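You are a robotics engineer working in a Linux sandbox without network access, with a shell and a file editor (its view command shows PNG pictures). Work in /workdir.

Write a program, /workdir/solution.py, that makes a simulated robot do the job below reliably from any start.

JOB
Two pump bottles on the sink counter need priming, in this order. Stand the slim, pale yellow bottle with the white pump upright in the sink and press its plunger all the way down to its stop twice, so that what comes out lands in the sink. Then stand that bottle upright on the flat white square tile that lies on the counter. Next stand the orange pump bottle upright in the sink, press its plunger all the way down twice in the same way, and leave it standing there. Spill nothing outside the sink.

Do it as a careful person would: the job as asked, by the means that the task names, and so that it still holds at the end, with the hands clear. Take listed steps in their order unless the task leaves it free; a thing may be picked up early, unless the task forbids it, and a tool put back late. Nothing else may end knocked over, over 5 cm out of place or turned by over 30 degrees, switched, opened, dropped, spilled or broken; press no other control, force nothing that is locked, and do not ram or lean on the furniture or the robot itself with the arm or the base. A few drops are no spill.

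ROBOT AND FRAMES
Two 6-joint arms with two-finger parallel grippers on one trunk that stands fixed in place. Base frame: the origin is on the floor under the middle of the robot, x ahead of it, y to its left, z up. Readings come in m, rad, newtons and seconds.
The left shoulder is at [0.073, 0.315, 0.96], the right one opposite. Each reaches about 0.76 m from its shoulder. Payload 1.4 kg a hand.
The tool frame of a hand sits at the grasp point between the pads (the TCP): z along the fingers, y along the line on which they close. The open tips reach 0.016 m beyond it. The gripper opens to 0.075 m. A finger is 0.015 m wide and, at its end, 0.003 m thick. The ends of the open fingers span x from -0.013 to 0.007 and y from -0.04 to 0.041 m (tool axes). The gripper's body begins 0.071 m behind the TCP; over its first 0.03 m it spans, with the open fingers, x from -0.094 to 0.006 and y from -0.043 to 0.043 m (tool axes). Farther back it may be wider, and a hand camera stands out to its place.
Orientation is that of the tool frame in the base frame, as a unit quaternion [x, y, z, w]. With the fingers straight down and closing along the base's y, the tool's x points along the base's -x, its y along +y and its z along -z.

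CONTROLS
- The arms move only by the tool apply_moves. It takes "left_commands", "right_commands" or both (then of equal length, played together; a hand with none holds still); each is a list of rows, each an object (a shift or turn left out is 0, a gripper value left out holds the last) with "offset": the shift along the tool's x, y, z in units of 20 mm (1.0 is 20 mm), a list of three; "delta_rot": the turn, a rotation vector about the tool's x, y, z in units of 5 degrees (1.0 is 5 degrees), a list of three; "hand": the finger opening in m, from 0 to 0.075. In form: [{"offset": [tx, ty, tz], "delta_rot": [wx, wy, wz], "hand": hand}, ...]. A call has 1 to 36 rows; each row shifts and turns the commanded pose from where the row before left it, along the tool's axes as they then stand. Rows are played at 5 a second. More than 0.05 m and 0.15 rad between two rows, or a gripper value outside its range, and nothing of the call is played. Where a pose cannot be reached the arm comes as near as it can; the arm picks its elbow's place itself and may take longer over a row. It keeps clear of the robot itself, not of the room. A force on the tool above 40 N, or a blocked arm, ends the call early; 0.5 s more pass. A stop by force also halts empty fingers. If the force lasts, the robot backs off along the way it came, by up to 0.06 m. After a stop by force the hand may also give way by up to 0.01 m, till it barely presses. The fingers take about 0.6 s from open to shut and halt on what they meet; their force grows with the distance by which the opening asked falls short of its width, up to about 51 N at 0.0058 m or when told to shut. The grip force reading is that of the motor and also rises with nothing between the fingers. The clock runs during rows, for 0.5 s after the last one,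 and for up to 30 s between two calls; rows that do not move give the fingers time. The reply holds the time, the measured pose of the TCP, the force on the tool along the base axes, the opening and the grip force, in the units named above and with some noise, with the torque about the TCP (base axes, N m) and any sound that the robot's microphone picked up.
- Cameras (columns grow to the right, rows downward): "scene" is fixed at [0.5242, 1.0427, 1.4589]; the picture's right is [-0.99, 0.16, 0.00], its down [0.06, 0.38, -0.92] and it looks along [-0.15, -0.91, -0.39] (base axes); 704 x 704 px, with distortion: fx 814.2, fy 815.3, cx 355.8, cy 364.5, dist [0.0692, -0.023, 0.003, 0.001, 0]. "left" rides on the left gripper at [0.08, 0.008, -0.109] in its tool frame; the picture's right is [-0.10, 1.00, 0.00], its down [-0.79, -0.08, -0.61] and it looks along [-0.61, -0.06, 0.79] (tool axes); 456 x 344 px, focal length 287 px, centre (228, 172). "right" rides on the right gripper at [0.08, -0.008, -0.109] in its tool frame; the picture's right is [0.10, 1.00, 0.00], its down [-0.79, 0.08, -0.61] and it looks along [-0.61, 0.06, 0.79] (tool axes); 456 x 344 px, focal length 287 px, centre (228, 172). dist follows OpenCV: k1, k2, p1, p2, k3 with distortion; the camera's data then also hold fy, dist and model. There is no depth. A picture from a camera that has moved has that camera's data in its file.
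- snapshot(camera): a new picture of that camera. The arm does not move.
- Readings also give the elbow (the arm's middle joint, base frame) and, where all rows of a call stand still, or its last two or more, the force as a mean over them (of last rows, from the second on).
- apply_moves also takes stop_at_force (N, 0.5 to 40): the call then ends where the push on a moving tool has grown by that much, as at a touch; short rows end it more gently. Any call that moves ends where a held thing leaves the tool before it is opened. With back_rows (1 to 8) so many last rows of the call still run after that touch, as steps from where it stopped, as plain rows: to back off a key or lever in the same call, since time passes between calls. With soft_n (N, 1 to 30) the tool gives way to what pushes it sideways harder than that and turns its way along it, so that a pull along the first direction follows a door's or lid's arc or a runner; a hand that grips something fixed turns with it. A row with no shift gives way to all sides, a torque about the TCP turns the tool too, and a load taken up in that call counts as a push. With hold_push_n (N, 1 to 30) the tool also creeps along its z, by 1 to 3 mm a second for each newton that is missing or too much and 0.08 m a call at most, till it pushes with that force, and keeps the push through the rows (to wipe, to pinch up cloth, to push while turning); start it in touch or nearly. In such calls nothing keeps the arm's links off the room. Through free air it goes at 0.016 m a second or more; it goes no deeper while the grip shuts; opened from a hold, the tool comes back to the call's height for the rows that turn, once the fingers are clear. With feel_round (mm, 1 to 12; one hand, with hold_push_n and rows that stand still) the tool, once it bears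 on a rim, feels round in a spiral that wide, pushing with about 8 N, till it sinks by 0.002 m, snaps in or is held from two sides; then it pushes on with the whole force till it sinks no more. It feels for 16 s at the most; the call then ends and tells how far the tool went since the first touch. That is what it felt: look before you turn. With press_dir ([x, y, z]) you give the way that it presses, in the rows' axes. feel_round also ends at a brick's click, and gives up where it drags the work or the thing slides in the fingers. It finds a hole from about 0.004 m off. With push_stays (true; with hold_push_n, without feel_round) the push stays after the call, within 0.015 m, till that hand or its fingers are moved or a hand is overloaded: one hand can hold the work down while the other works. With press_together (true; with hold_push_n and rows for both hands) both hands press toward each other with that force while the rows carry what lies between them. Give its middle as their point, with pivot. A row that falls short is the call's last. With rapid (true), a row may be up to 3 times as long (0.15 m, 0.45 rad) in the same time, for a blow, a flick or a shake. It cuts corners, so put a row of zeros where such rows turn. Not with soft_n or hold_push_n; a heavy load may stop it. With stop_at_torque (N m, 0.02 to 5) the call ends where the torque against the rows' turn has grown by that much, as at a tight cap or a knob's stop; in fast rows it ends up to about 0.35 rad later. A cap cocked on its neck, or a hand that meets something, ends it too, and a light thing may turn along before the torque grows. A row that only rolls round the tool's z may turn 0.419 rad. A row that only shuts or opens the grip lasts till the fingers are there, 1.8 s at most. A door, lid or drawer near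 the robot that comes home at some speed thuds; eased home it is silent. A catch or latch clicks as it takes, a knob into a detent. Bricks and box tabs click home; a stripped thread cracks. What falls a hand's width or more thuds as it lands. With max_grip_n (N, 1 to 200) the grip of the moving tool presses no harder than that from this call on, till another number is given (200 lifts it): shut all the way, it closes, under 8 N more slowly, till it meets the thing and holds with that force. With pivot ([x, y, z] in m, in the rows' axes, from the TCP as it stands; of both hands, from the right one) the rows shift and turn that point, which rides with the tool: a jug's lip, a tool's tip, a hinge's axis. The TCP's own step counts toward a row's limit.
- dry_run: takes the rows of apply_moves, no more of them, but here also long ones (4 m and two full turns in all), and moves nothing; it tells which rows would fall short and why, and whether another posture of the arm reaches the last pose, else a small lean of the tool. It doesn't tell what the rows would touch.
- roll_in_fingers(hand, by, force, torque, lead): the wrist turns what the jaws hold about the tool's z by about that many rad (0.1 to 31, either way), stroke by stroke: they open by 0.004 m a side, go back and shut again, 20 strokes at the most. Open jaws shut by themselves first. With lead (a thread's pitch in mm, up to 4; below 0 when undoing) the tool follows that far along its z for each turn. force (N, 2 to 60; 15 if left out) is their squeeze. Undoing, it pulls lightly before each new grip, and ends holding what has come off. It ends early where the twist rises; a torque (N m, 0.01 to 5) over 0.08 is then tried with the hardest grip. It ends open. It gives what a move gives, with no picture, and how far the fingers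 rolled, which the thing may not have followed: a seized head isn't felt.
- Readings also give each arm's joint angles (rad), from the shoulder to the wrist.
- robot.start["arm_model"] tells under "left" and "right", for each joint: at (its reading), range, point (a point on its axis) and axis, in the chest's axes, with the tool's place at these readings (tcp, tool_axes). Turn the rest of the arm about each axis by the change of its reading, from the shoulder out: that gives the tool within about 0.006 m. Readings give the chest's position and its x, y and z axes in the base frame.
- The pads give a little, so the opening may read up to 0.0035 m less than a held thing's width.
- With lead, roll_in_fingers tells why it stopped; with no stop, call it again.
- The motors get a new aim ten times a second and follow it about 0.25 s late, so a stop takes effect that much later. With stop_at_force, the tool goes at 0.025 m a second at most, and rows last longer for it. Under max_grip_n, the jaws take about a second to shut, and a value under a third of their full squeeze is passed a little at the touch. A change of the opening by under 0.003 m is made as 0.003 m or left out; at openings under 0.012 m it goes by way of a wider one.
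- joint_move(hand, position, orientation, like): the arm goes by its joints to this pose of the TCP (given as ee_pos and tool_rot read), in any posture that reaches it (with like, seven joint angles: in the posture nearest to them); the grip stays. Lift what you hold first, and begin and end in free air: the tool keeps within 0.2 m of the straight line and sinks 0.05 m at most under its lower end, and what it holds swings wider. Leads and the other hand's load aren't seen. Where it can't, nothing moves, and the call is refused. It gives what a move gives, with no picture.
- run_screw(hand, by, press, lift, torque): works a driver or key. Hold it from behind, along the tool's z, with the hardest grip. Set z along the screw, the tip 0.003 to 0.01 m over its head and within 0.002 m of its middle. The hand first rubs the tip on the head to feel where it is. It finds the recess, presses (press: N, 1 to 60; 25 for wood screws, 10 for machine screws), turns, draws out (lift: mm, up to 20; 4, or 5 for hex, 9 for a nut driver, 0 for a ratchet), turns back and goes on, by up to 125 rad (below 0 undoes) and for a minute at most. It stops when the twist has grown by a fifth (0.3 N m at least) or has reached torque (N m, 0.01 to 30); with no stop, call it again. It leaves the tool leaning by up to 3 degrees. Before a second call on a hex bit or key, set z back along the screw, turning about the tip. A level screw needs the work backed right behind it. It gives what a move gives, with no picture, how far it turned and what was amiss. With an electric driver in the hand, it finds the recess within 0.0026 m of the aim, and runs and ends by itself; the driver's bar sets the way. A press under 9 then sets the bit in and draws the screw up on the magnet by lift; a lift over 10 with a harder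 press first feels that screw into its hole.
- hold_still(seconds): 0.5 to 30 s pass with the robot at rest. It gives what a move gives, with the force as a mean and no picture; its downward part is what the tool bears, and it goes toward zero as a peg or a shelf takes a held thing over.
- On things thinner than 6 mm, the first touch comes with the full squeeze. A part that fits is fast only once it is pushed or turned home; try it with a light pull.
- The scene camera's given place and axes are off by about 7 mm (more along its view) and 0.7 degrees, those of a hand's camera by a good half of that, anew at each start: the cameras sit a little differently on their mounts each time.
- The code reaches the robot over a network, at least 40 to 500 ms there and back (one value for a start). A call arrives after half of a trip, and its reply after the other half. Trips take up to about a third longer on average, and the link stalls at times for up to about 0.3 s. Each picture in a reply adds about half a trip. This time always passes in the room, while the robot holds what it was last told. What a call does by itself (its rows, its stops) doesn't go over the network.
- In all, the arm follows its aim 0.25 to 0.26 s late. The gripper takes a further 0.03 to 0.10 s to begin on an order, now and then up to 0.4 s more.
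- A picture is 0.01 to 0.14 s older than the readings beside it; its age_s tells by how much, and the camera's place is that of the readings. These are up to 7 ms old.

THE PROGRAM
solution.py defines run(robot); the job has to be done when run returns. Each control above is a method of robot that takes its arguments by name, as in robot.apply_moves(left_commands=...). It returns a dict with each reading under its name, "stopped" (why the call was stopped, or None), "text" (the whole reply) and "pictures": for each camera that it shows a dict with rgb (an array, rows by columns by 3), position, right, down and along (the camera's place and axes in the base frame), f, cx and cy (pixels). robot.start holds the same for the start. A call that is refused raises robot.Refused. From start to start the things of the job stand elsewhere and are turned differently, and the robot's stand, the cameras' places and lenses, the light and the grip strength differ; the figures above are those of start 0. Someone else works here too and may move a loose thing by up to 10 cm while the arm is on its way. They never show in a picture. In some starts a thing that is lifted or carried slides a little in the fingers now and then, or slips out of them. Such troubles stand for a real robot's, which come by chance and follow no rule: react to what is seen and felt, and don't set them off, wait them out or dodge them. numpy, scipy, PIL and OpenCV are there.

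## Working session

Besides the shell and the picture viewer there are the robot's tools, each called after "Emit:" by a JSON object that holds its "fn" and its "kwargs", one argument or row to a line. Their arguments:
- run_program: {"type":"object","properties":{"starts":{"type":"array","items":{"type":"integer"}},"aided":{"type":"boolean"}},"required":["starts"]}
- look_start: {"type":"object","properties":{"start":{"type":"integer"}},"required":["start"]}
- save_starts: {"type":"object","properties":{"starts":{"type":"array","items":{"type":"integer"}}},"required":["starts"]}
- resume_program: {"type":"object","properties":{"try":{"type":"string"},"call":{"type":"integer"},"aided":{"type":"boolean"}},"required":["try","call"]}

Start 0 reads:
t: 0.0
left_ee_pos: [0.2655, 0.5905, 0.8916]
left_tool_rot: [-0.002, 1.0, 0.006, 0.009]
left_wrist_force: [-0.4, -0.3, 0.7]
left_torque: [0.01, -0.03, -0.01]
left_gripper_width: 0.075
left_grip_force: 0.1
left_joint angles: [-0.864, 0.449, 0.0, 1.623, 1.051, 1.566, -0.859]
left_elbow: [0.148, 0.402, 1.198]
right_ee_pos: [0.3983, -0.2984, 0.8853]
right_tool_rot: [-0.004, 1.0, 0.004, 0.002]
right_wrist_force: [0.7, 0.5, -0.2]
right_torque: [0.0, 0.03, -0.03]
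right_gripper_width: 0.075
right_grip_force: 0.1
right_joint angles: [0.002, 0.466, 0.0, 1.627, 1.044, 1.564, -0.003]
right_elbow: [0.1991, -0.3001, 1.1959]
chest position: [0.0, -0.0001, 0.96]
chest axes: [[1.0, 0.0, 0.0], [0.0, 1.0, 0.0], [0.0, 0.0, 1.0]]
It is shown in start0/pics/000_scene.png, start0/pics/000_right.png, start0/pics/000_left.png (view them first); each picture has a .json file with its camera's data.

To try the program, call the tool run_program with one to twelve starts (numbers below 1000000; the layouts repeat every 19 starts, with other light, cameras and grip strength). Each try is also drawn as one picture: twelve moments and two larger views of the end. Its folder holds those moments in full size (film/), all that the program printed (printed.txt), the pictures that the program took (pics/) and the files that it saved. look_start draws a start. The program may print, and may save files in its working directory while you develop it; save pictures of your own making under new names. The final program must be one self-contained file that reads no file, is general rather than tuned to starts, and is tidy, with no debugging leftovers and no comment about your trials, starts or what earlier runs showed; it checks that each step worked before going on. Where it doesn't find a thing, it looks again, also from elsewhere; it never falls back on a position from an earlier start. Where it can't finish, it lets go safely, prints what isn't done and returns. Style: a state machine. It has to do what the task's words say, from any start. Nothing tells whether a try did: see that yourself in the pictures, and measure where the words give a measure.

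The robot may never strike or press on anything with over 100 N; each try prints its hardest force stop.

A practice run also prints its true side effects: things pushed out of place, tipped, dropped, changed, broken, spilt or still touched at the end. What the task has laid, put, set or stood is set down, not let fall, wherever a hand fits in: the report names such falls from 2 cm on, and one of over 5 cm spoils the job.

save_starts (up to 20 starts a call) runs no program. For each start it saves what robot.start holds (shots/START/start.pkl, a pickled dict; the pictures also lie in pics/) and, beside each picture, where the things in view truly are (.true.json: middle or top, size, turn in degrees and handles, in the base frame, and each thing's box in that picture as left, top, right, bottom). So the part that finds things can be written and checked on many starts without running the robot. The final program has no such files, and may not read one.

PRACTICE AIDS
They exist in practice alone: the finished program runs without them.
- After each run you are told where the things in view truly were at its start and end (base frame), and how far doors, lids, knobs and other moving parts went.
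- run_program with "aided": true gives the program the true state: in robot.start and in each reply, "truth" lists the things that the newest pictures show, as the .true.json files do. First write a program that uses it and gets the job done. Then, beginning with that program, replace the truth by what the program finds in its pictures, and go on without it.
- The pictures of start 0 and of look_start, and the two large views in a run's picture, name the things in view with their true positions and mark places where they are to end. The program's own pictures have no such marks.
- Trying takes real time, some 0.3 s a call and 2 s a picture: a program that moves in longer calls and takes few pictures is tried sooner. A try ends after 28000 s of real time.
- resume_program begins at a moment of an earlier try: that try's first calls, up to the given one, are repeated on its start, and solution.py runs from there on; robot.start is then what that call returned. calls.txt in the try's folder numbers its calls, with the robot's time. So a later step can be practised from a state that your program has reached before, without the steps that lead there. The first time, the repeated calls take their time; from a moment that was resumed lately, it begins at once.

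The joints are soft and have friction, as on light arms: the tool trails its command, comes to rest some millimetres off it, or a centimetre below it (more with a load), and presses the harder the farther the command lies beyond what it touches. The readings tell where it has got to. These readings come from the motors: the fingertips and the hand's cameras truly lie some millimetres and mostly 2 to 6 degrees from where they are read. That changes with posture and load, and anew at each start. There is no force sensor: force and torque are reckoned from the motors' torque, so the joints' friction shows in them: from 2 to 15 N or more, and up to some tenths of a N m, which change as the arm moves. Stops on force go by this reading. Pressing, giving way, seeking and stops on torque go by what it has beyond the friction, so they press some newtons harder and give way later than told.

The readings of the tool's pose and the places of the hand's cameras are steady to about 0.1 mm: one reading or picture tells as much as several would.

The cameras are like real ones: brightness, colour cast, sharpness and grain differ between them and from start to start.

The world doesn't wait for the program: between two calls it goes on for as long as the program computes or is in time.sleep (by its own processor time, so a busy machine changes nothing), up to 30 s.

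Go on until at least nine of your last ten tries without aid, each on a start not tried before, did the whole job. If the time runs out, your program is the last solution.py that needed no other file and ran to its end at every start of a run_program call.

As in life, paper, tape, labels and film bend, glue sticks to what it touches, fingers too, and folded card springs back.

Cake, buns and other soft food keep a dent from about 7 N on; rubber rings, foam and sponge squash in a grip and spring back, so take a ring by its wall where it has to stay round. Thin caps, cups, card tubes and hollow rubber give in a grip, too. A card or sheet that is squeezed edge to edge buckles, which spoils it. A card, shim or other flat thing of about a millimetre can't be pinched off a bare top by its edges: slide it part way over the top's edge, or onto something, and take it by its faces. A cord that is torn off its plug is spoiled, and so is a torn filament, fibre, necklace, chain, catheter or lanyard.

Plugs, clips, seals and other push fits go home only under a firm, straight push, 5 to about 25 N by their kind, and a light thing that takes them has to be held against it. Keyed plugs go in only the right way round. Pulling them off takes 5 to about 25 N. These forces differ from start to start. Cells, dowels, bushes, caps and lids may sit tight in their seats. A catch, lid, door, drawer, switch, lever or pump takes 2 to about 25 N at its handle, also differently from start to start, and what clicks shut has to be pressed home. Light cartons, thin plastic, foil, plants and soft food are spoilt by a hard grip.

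```bash
cd /workdir; ls -laR . | head -50; cat start0/pics/*.json; nproc; python3 -c "import cv2, scipy, numpy; print(cv2.__version__, scipy.__version__, numpy.__version__)"
```

```text
.:
total 16
drwxr-xr-x  4 agent agent 4096 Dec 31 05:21 .
drwxr-xr-x 22 root  root  4096 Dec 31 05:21 ..
drwxr-xr-x  2 agent agent 4096 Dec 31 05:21 pics
drwxr-xr-x  3 agent agent 4096 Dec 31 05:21 start0

./pics:
total 8
drwxr-xr-x 2 agent agent 4096 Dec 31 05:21 .
drwxr-xr-x 4 agent agent 4096 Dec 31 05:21 ..

./start0:
total 12
drwxr-xr-x 3 agent agent 4096 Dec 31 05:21 .
drwxr-xr-x 4 agent agent 4096 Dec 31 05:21 ..
drwxr-xr-x 2 agent agent 4096 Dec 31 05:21 pics

./start0/pics:
total 956
drwxr-xr-x 2 agent agent   4096 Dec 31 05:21 .
drwxr-xr-x 3 agent agent   4096 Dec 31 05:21 ..
-rw-r--r-- 1 agent agent    196 Jan  1  1970 000_left.json
-rw-r--r-- 1 agent agent 206426 Jan  1  1970 000_left.png
-rw-r--r-- 1 agent agent    198 Jan  1  1970 000_right.json
-rw-r--r-- 1 agent agent 185360 Jan  1  1970 000_right.png
-rw-r--r-- 1 agent agent    270 Jan  1  1970 000_scene.json
-rw-r--r-- 1 agent agent 560008 Jan  1  1970 000_scene.png
{"position": [0.183, 0.5973, 0.9989], "right": [0.0924, 0.9957, 0.0133], "down": [0.7772, -0.0805, 0.624], "along": [0.6224, -0.0473, -0.7813], "f": 286.8, "cx": 228.0, "cy": 172.0, "age_s": 0.04}{"position": [0.3177, -0.3073, 0.9943], "right": [-0.1044, 0.9945, 0.0057], "down": [0.783, 0.0787, 0.6171], "along": [0.6133, 0.0689, -0.7868], "f": 286.8, "cx": 228.0, "cy": 172.0, "age_s": 0.037}{"position": [0.5242, 1.0427, 1.4589], "right": [-0.9874, 0.1583, 0.0], "down": [0.061, 0.3807, -0.9227], "along": [-0.1461, -0.911, -0.3856], "f": 814.2, "cx": 355.8, "cy": 364.5, "fy": 815.3, "dist": [0.0692, -0.023, 0.003, 0.001, 0], "model": "radial", "age_s": 0.05}2
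4.12.0 1.16.1 2.3.5
```

View /workdir/start0/pics/000_scene.png

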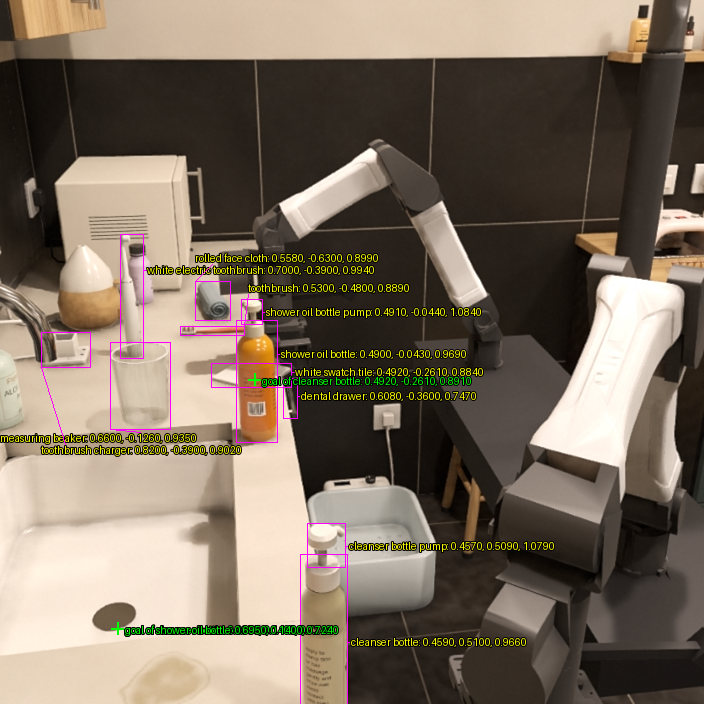

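View /workdir/start0/pics/000_right.png

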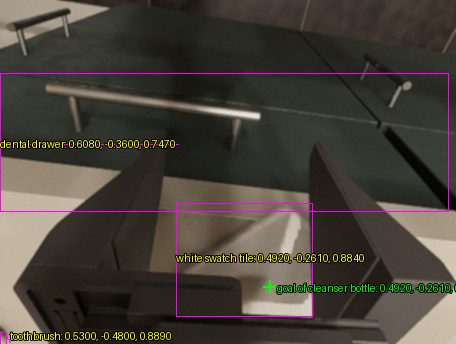

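View /workdir/start0/pics/000_left.png

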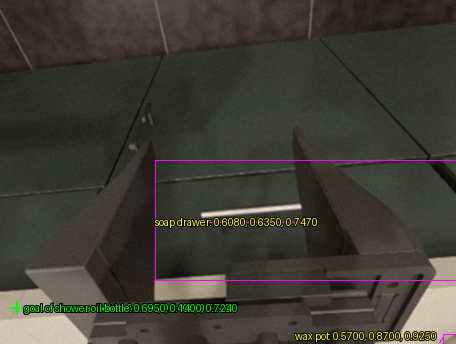

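Emit:
{"fn": "save_starts", "kwargs": {
  "starts": [0,1,2,3,4,5,6,7,8,9,10,11,12,13,14,15,16,17,18]
}}

```text
shots/0: start.pkl, pics/000_scene.true.json, pics/000_right.true.json, pics/000_left.true.json
shots/1: start.pkl, pics/000_scene.true.json, pics/000_right.true.json, pics/000_left.true.json
shots/2: start.pkl, pics/000_scene.true.json, pics/000_right.true.json, pics/000_left.true.json
shots/3: start.pkl, pics/000_scene.true.json, pics/000_right.true.json, pics/000_left.true.json
shots/4: start.pkl, pics/000_scene.true.json, pics/000_right.true.json, pics/000_left.true.json
shots/5: start.pkl, pics/000_scene.true.json, pics/000_right.true.json, pics/000_left.true.json
shots/6: start.pkl, pics/000_scene.true.json, pics/000_right.true.json, pics/000_left.true.json
shots/7: start.pkl, pics/000_scene.true.json, pics/000_right.true.json, pics/000_left.true.json
shots/8: start.pkl, pics/000_scene.true.json, pics/000_right.true.json, pics/000_left.true.json
shots/9: start.pkl, pics/000_scene.true.json, pics/000_right.true.json, pics/000_left.true.json
shots/10: start.pkl, pics/000_scene.true.json, pics/000_right.true.json, pics/000_left.true.json
shots/11: start.pkl, pics/000_scene.true.json, pics/000_right.true.json, pics/000_left.true.json
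shots/12: start.pkl, pics/000_scene.true.json, pics/000_right.true.json, pics/000_left.true.json
shots/13: start.pkl, pics/000_scene.true.json, pics/000_right.true.json, pics/000_left.true.json
shots/14: start.pkl, pics/000_scene.true.json, pics/000_right.true.json, pics/000_left.true.json
shots/15: start.pkl, pics/000_scene.true.json, pics/000_right.true.json, pics/000_left.true.json
shots/16: start.pkl, pics/000_scene.true.json, pics/000_right.true.json, pics/000_left.true.json
shots/17: start.pkl, pics/000_scene.true.json, pics/000_right.true.json, pics/000_left.true.json
shots/18: start.pkl, pics/000_scene.true.json, pics/000_right.true.json, pics/000_left.true.json
```

```bash
cd /workdir; ls -R shots/0; cat shots/0/pics/000_scene.true.json; echo; python3 -c "
import pickle,pprint
d=pickle.load(open('shots/0/start.pkl','rb'))
for k,v in d.items():
    if k=='pictures':
        for c,p in v.items():
            print(c,{a:(b if a!='rgb' else b.shape) for a,b in p.items()})
    else: print(k, pprint.pformat(v,width=200))
"
```

```text
shots/0:
pics
start.pkl

shots/0/pics:
000_left.json
000_left.png
000_left.true.json
000_right.json
000_right.png
000_right.true.json
000_scene.json
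000_scene.png
000_scene.true.json
{"time_s": 0.0, "things": [{"name": "cleanser bottle", "centre": [0.459, 0.51, 0.966], "size": [0.037, 0.037, 0.173], "yaw": -68.0, "tilt": 0, "foot_top_z": [0.88, 1.053], "box": [300, 554, 347, 734]}, {"name": "care sink", "top": [0.695, 0.14, 0.724], "size": [0.38, 0.26], "yaw": -90.0}, {"name": "cleanser bottle pump", "centre": [0.457, 0.509, 1.079], "handles": [[0.459, 0.51, 1.085]], "moves": "slides", "axis": [0.0, 0.0, -1.0], "now": -0.0, "shut_open": [0.0, 0.013], "box": [307, 523, 345, 567]}, {"name": "white swatch tile", "centre": [0.492, -0.261, 0.884], "size": [0.1, 0.1, 0.008], "yaw": -127.0, "tilt": 0, "foot_top_z": [0.88, 0.888], "box": [211, 363, 291, 387]}, {"name": "shower oil bottle", "centre": [0.49, -0.043, 0.969], "size": [0.052, 0.052, 0.178], "yaw": 42.0, "tilt": 0, "foot_top_z": [0.88, 1.058], "box": [236, 320, 277, 442]}, {"name": "shower oil bottle pump", "centre": [0.491, -0.044, 1.084], "handles": [[0.49, -0.043, 1.09]], "moves": "slides", "axis": [0.0, 0.0, -1.0], "now": -0.0, "shut_open": [0.0, 0.013], "box": [241, 299, 262, 324]}, {"name": "toothbrush", "centre": [0.53, -0.48, 0.889], "size": [0.183, 0.011, 0.018], "yaw": 0.0, "tilt": 0, "foot_top_z": [0.88, 0.898], "box": [180, 326, 244, 335]}, {"name": "dental drawer", "centre": [0.608, -0.36, 0.747], "handles": [[0.418, -0.36, 0.788]], "moves": "slides", "axis": [-1.0, 0.0, 0.0], "now": 0.0, "shut_open": [0.0, 0.366], "box": [283, 378, 297, 418]}, {"name": "measuring beaker", "centre": [0.66, -0.126, 0.935], "size": [0.084, 0.08, 0.11], "yaw": -90.0, "tilt": 0, "foot_top_z": [0.88, 0.99], "box": [110, 342, 170, 429]}, {"name": "white electric toothbrush", "centre": [0.7, -0.39, 0.994], "size": [0.027, 0.025, 0.228], "yaw": -90.0, "tilt": 0, "foot_top_z":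 [0.88, 1.107], "box": [120, 234, 143, 358]}, {"name": "rolled face cloth", "centre": [0.558, -0.63, 0.899], "corners": [[0.566, -0.557, 0.906], [0.528, -0.562, 0.906], [0.552, -0.706, 0.905], [0.592, -0.696, 0.896]], "top_z": 0.921, "box": [195, 281, 230, 320]}, {"name": "soap drawer", "centre": [0.608, 0.635, 0.747], "handles": [[0.418, 0.635, 0.788]], "moves": "slides", "axis": [-1.0, 0.0, 0.0], "now": 0.0, "shut_open": [0.0, 0.366]}, {"name": "wax pot", "centre": [0.57, 0.87, 0.925], "size": [0.106, 0.101, 0.09], "yaw": -90.0, "tilt": 0, "foot_top_z": [0.88, 0.97]}, {"name": "toothbrush charger", "centre": [0.82, -0.39, 0.902], "size": [0.07, 0.075, 0.044], "yaw": -90.0, "tilt": 0, "foot_top_z": [0.88, 0.924], "box": [41, 332, 90, 367]}]}
stopped None
text ('t: 0.0\n'
 'left_ee_pos: [0.2655, 0.5905, 0.8916]\n'
 'left_tool_rot: [-0.002, 1.0, 0.006, 0.009]\n'
 'left_wrist_force: [-0.4, -0.3, 0.7]\n'
 'left_torque: [0.01, -0.03, -0.01]\n'
 'left_gripper_width: 0.075\n'
 'left_grip_force: 0.1\n'
 'left_joint angles: [-0.864, 0.449, 0.0, 1.623, 1.051, 1.566, -0.859]\n'
 'left_elbow: [0.148, 0.402, 1.198]\n'
 'right_ee_pos: [0.3983, -0.2984, 0.8853]\n'
 'right_tool_rot: [-0.004, 1.0, 0.004, 0.002]\n'
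 'right_wrist_force: [0.7, 0.5, -0.2]\n'
 'right_torque: [0.0, 0.03, -0.03]\n'
 'right_gripper_width: 0.075\n'
 'right_grip_force: 0.1\n'
 'right_joint angles: [0.002, 0.466, 0.0, 1.627, 1.044, 1.564, -0.003]\n'
 'right_elbow: [0.1991, -0.3001, 1.1959]\n'
 'chest position: [0.0, -0.0001, 0.96]\n'
 'chest axes: [[1.0, 0.0, 0.0], [0.0, 1.0, 0.0], [0.0, 0.0, 1.0]]')
t 0.0
left_ee_pos [0.2655, 0.5905, 0.8916]
left_tool_rot [-0.002, 1.0, 0.006, 0.009]
left_wrist_force [-0.4, -0.3, 0.7]
left_torque [0.01, -0.03, -0.01]
left_gripper_width 0.075
left_grip_force 0.1
left_joint angles [-0.864, 0.449, 0.0, 1.623, 1.051, 1.566, -0.859]
left_elbow [0.148, 0.402, 1.198]
right_ee_pos [0.3983, -0.2984, 0.8853]
right_tool_rot [-0.004, 1.0, 0.004, 0.002]
right_wrist_force [0.7, 0.5, -0.2]
right_torque [0.0, 0.03, -0.03]
right_gripper_width 0.075
right_grip_force 0.1
right_joint angles [0.002, 0.466, 0.0, 1.627, 1.044, 1.564, -0.003]
right_elbow [0.1991, -0.3001, 1.1959]
chest position [0.0, -0.0001, 0.96]
chest axes [[1.0, 0.0, 0.0], [0.0, 1.0, 0.0], [0.0, 0.0, 1.0]]
scene {'position': array([0.5242, 1.0427, 1.4589]), 'right': array([-0.9874,  0.1583,  0.    ]), 'down': array([ 0.061 ,  0.3807, -0.9227]), 'along': array([-0.1461, -0.911 , -0.3856]), 'f': 814.2, 'cx': 355.8, 'cy': 364.5, 'fy': 815.3, 'dist': array([ 0.0692, -0.023 ,  0.003 ,  0.001 ,  0.    ]), 'model': 'radial', 'age_s': 0.05, 'rgb': (704, 704, 3)}
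right {'position': array([ 0.3177, -0.3073,  0.9943]), 'right': array([-0.1044,  0.9945,  0.0057]), 'down': array([0.783 , 0.0787, 0.6171]), 'along': array([ 0.6133,  0.0689, -0.7868]), 'f': 286.8, 'cx': 228.0, 'cy': 172.0, 'age_s': 0.037, 'rgb': (344, 456, 3)}
left {'position': array([0.183 , 0.5973, 0.9989]), 'right': array([0.0924, 0.9957, 0.0133]), 'down': array([ 0.7772, -0.0805,  0.624 ]), 'along': array([ 0.6224, -0.0473, -0.7813]), 'f': 286.8, 'cx': 228.0, 'cy': 172.0, 'age_s': 0.04, 'rgb': (344, 456, 3)}
arm_model {'left': {'at': [-0.86359, 0.44925, 0.0, 1.62246, 1.04999, 1.56539, -0.8594],
          'axis': [[0.0, 0.0, -1.0], [-0.7602, 0.6497, 0.0], [0.0, 0.0, 0.0], [-0.7602, 0.6497, 0.0], [-0.7602, 0.6497, 0.0], [0.6496, 0.76, 0.0198], [-0.017, -0.0116, 0.9998]],
          'point': [[0.06, 0.3, -0.0409], [0.073, 0.3152, 0.0], [0.073, 0.3152, 0.0], [0.1475, 0.4023, 0.2378], [0.3058, 0.5876, 0.1728], [0.3324, 0.6188, 0.0996], [0.3074, 0.5892, 0.0635]],
          'range': [[-2.58309, 3.01942], [-1.53589, 2.05949], [0.0, 0.0], [0.03491, 3.05433], [-1.53589, 1.53589], [0.03491, 3.10669], [-2.05949, 2.05949]],
          'slides': [False, False, False, False, False, False, False],
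          'tcp': [0.2656, 0.5905, -0.0682],
          'tool_axes': [[-0.9998, -0.0041, -0.017], [-0.0042, 0.9999, 0.0115], [0.017, 0.0116, -0.9998]]},
 'right': {'at': [0.00209, 0.46565, 0.0, 1.62665, 1.04353, 1.56469, -0.00419],
           'axis': [[0.0, 0.0, 1.0], [-0.0021, 1.0, 0.0], [0.0, 0.0, 0.0], [-0.0021, 1.0, 0.0], [-0.0021, 1.0, 0.0], [-1.0, -0.0021, -0.0059], [0.0059, 0.0062, -1.0]],
           'point': [[0.06, -0.3, -0.0409], [0.08, -0.2999, 0.0], [0.08, -0.2999, 0.0], [0.1985, -0.2997, 0.2359], [0.4409, -0.2992, 0.1659], [0.4808, -0.2991, 0.0921], [0.4415, -0.299, 0.0566]],
           'range': [[-2.58309, 3.01942], [-1.53589, 2.05949], [0.0, 0.0], [0.03491, 3.05433], [-1.53589, 1.53589], [0.03491, 3.10669], [-2.05949, 2.05949]],
           'slides': [False, False, False, False, False, False, False],
           'tcp': [0.3983, -0.2984, -0.0747],
           'tool_axes': [[-1.0, -0.0064, -0.006], [-0.0064, 1.0, 0.0062], [0.0059, 0.0062, -1.0]]}}
```

```bash
cd /workdir; mkdir -p v; python3 -c "
import pickle,numpy as np,cv2
ims=[]
for s in range(19):
    d=pickle.load(open(f'shots/{s}/start.pkl','rb'))
    im=d['pictures']['scene']['rgb'][:,:,::-1].copy()
    cv2.putText(im,str(s),(10,40),0,1.2,(0,0,255),2)
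    ims.append(im)
    p=d['pictures']['scene']
    print(s,im.shape,p['position'],p['along'],p['f'],d['left_ee_pos'],d['right_ee_pos'],d['chest position'])
ims.append(ims[0]*0)
for k in range(5):
    a=ims[4*k:4*k+4]
    cv2.imwrite(f'v/scenes{k}.png',np.vstack([np.hstack(a[:2]),np.hstack(a[2:])]))
"
```

```text
0 (704, 704, 3) [0.5242 1.0427 1.4589] [-0.1461 -0.911  -0.3856] 814.2 [0.2655, 0.5905, 0.8916] [0.3983, -0.2984, 0.8853] [0.0, -0.0001, 0.96]
1 (704, 704, 3) [0.3719 0.7926 1.4089] [ 0.0295 -0.9411 -0.3367] 835.2 [0.3061, 0.3025, 0.8844] [0.3059, -0.3002, 0.8842] [-0.0001, 0.0, 0.9601]
2 (704, 704, 3) [ 0.246  -1.0159  1.3773] [ 0.2464  0.9036 -0.3505] 709.0 [0.3059, 0.3025, 0.8854] [0.3034, -0.2991, 0.8849] [-0.0001, 0.0001, 0.9599]
3 (704, 704, 3) [ 0.7491 -1.0063  1.2613] [-0.3174  0.9283 -0.1938] 746.8 [0.3084, 0.2996, 0.8849] [0.2965, -0.247, 0.8842] [-0.0001, 0.0, 0.96]
4 (704, 704, 3) [0.684  0.8106 1.3929] [-0.3813 -0.8561 -0.3488] 752.9 [0.3041, 0.2976, 0.8845] [0.2925, -0.3787, 0.8845] [0.0, -0.0001, 0.9599]
5 (704, 704, 3) [0.6525 0.8154 1.3232] [-0.2103 -0.9425 -0.2598] 702.3 [0.3969, 0.3026, 0.8862] [0.3968, -0.2997, 0.8843] [0.0001, -0.0001, 0.9598]
6 (704, 704, 3) [ 0.5244 -1.1367  1.5329] [-0.0935  0.9174 -0.3869] 912.0 [0.3195, 0.5443, 0.8841] [0.3057, -0.3023, 0.8841] [-0.0, 0.0, 0.9601]
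7 (704, 704, 3) [0.5431 0.8041 1.4553] [-0.1719 -0.8985 -0.4039] 755.0 [0.3026, 0.2981, 0.8896] [0.2923, -0.3781, 0.8841] [0.0, 0.0001, 0.9599]
8 (704, 704, 3) [0.6827 0.8182 1.3355] [-0.3639 -0.8865 -0.286 ] 718.3 [0.3025, 0.3021, 0.8902] [0.3069, -0.3016, 0.8846] [0.0, 0.0001, 0.96]
9 (704, 704, 3) [0.8231 1.1426 1.3306] [-0.344  -0.922  -0.1779] 959.6 [0.3063, 0.2997, 0.8866] [0.3054, -0.3003, 0.8856] [-0.0001, -0.0, 0.96]
10 (704, 704, 3) [0.4995 1.1972 1.5508] [-0.0638 -0.9338 -0.352 ] 959.6 [0.3069, 0.302, 0.8851] [0.3973, -0.298, 0.8842] [-0.0002, -0.0001, 0.9601]
11 (704, 704, 3) [0.6829 0.892  1.3208] [-0.2928 -0.9287 -0.2277] 769.6 [0.3065, 0.3022, 0.8851] [0.306, -0.3001, 0.8843] [-0.0, 0.0001, 0.96]
12 (704, 704, 3) [0.7545 1.3728 1.3057] [-0.2793 -0.9497 -0.1414] 959.6 [0.3201, 0.5478, 0.8914] [0.3938, -0.2992, 0.8843] [-0.0001, -0.0, 0.9601]
13 (704, 704, 3) [0.6389 0.8361 1.4278] [-0.1844 -0.9081 -0.376 ] 766.6 [0.3987, 0.2991, 0.8853] [0.3061, -0.3003, 0.8845] [0.0, 0.0002, 0.9601]
14 (704, 704, 3) [0.5217 0.9357 1.3678] [-0.0914 -0.9415 -0.3243] 751.3 [0.3069, 0.3001, 0.8861] [0.3984, -0.3026, 0.8856] [-0.0002, -0.0001, 0.9599]
15 (704, 704, 3) [0.7803 1.0217 1.2681] [-0.4496 -0.8841 -0.1273] 829.3 [0.2769, 0.5771, 0.8872] [0.3085, -0.2988, 0.8852] [0.0001, 0.0, 0.96]
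16 (704, 704, 3) [0.7816 0.7726 1.2295] [-0.4699 -0.8747 -0.119 ] 770.9 [0.3066, 0.2998, 0.8848] [0.3061, -0.2995, 0.8844] [-0.0, 0.0002, 0.9603]
17 (704, 704, 3) [0.4693 0.8423 1.2677] [-0.0961 -0.9821 -0.1618] 829.0 [0.3057, 0.3003, 0.8841] [0.3086, -0.3, 0.8844] [0.0001, -0.0001, 0.9599]
18 (704, 704, 3) [ 0.5852 -0.9557  1.4141] [-0.1918  0.8852 -0.4238] 631.6 [0.3337, 0.5295, 0.889] [0.3985, -0.3028, 0.8848] [0.0001, 0.0001, 0.9601]
```

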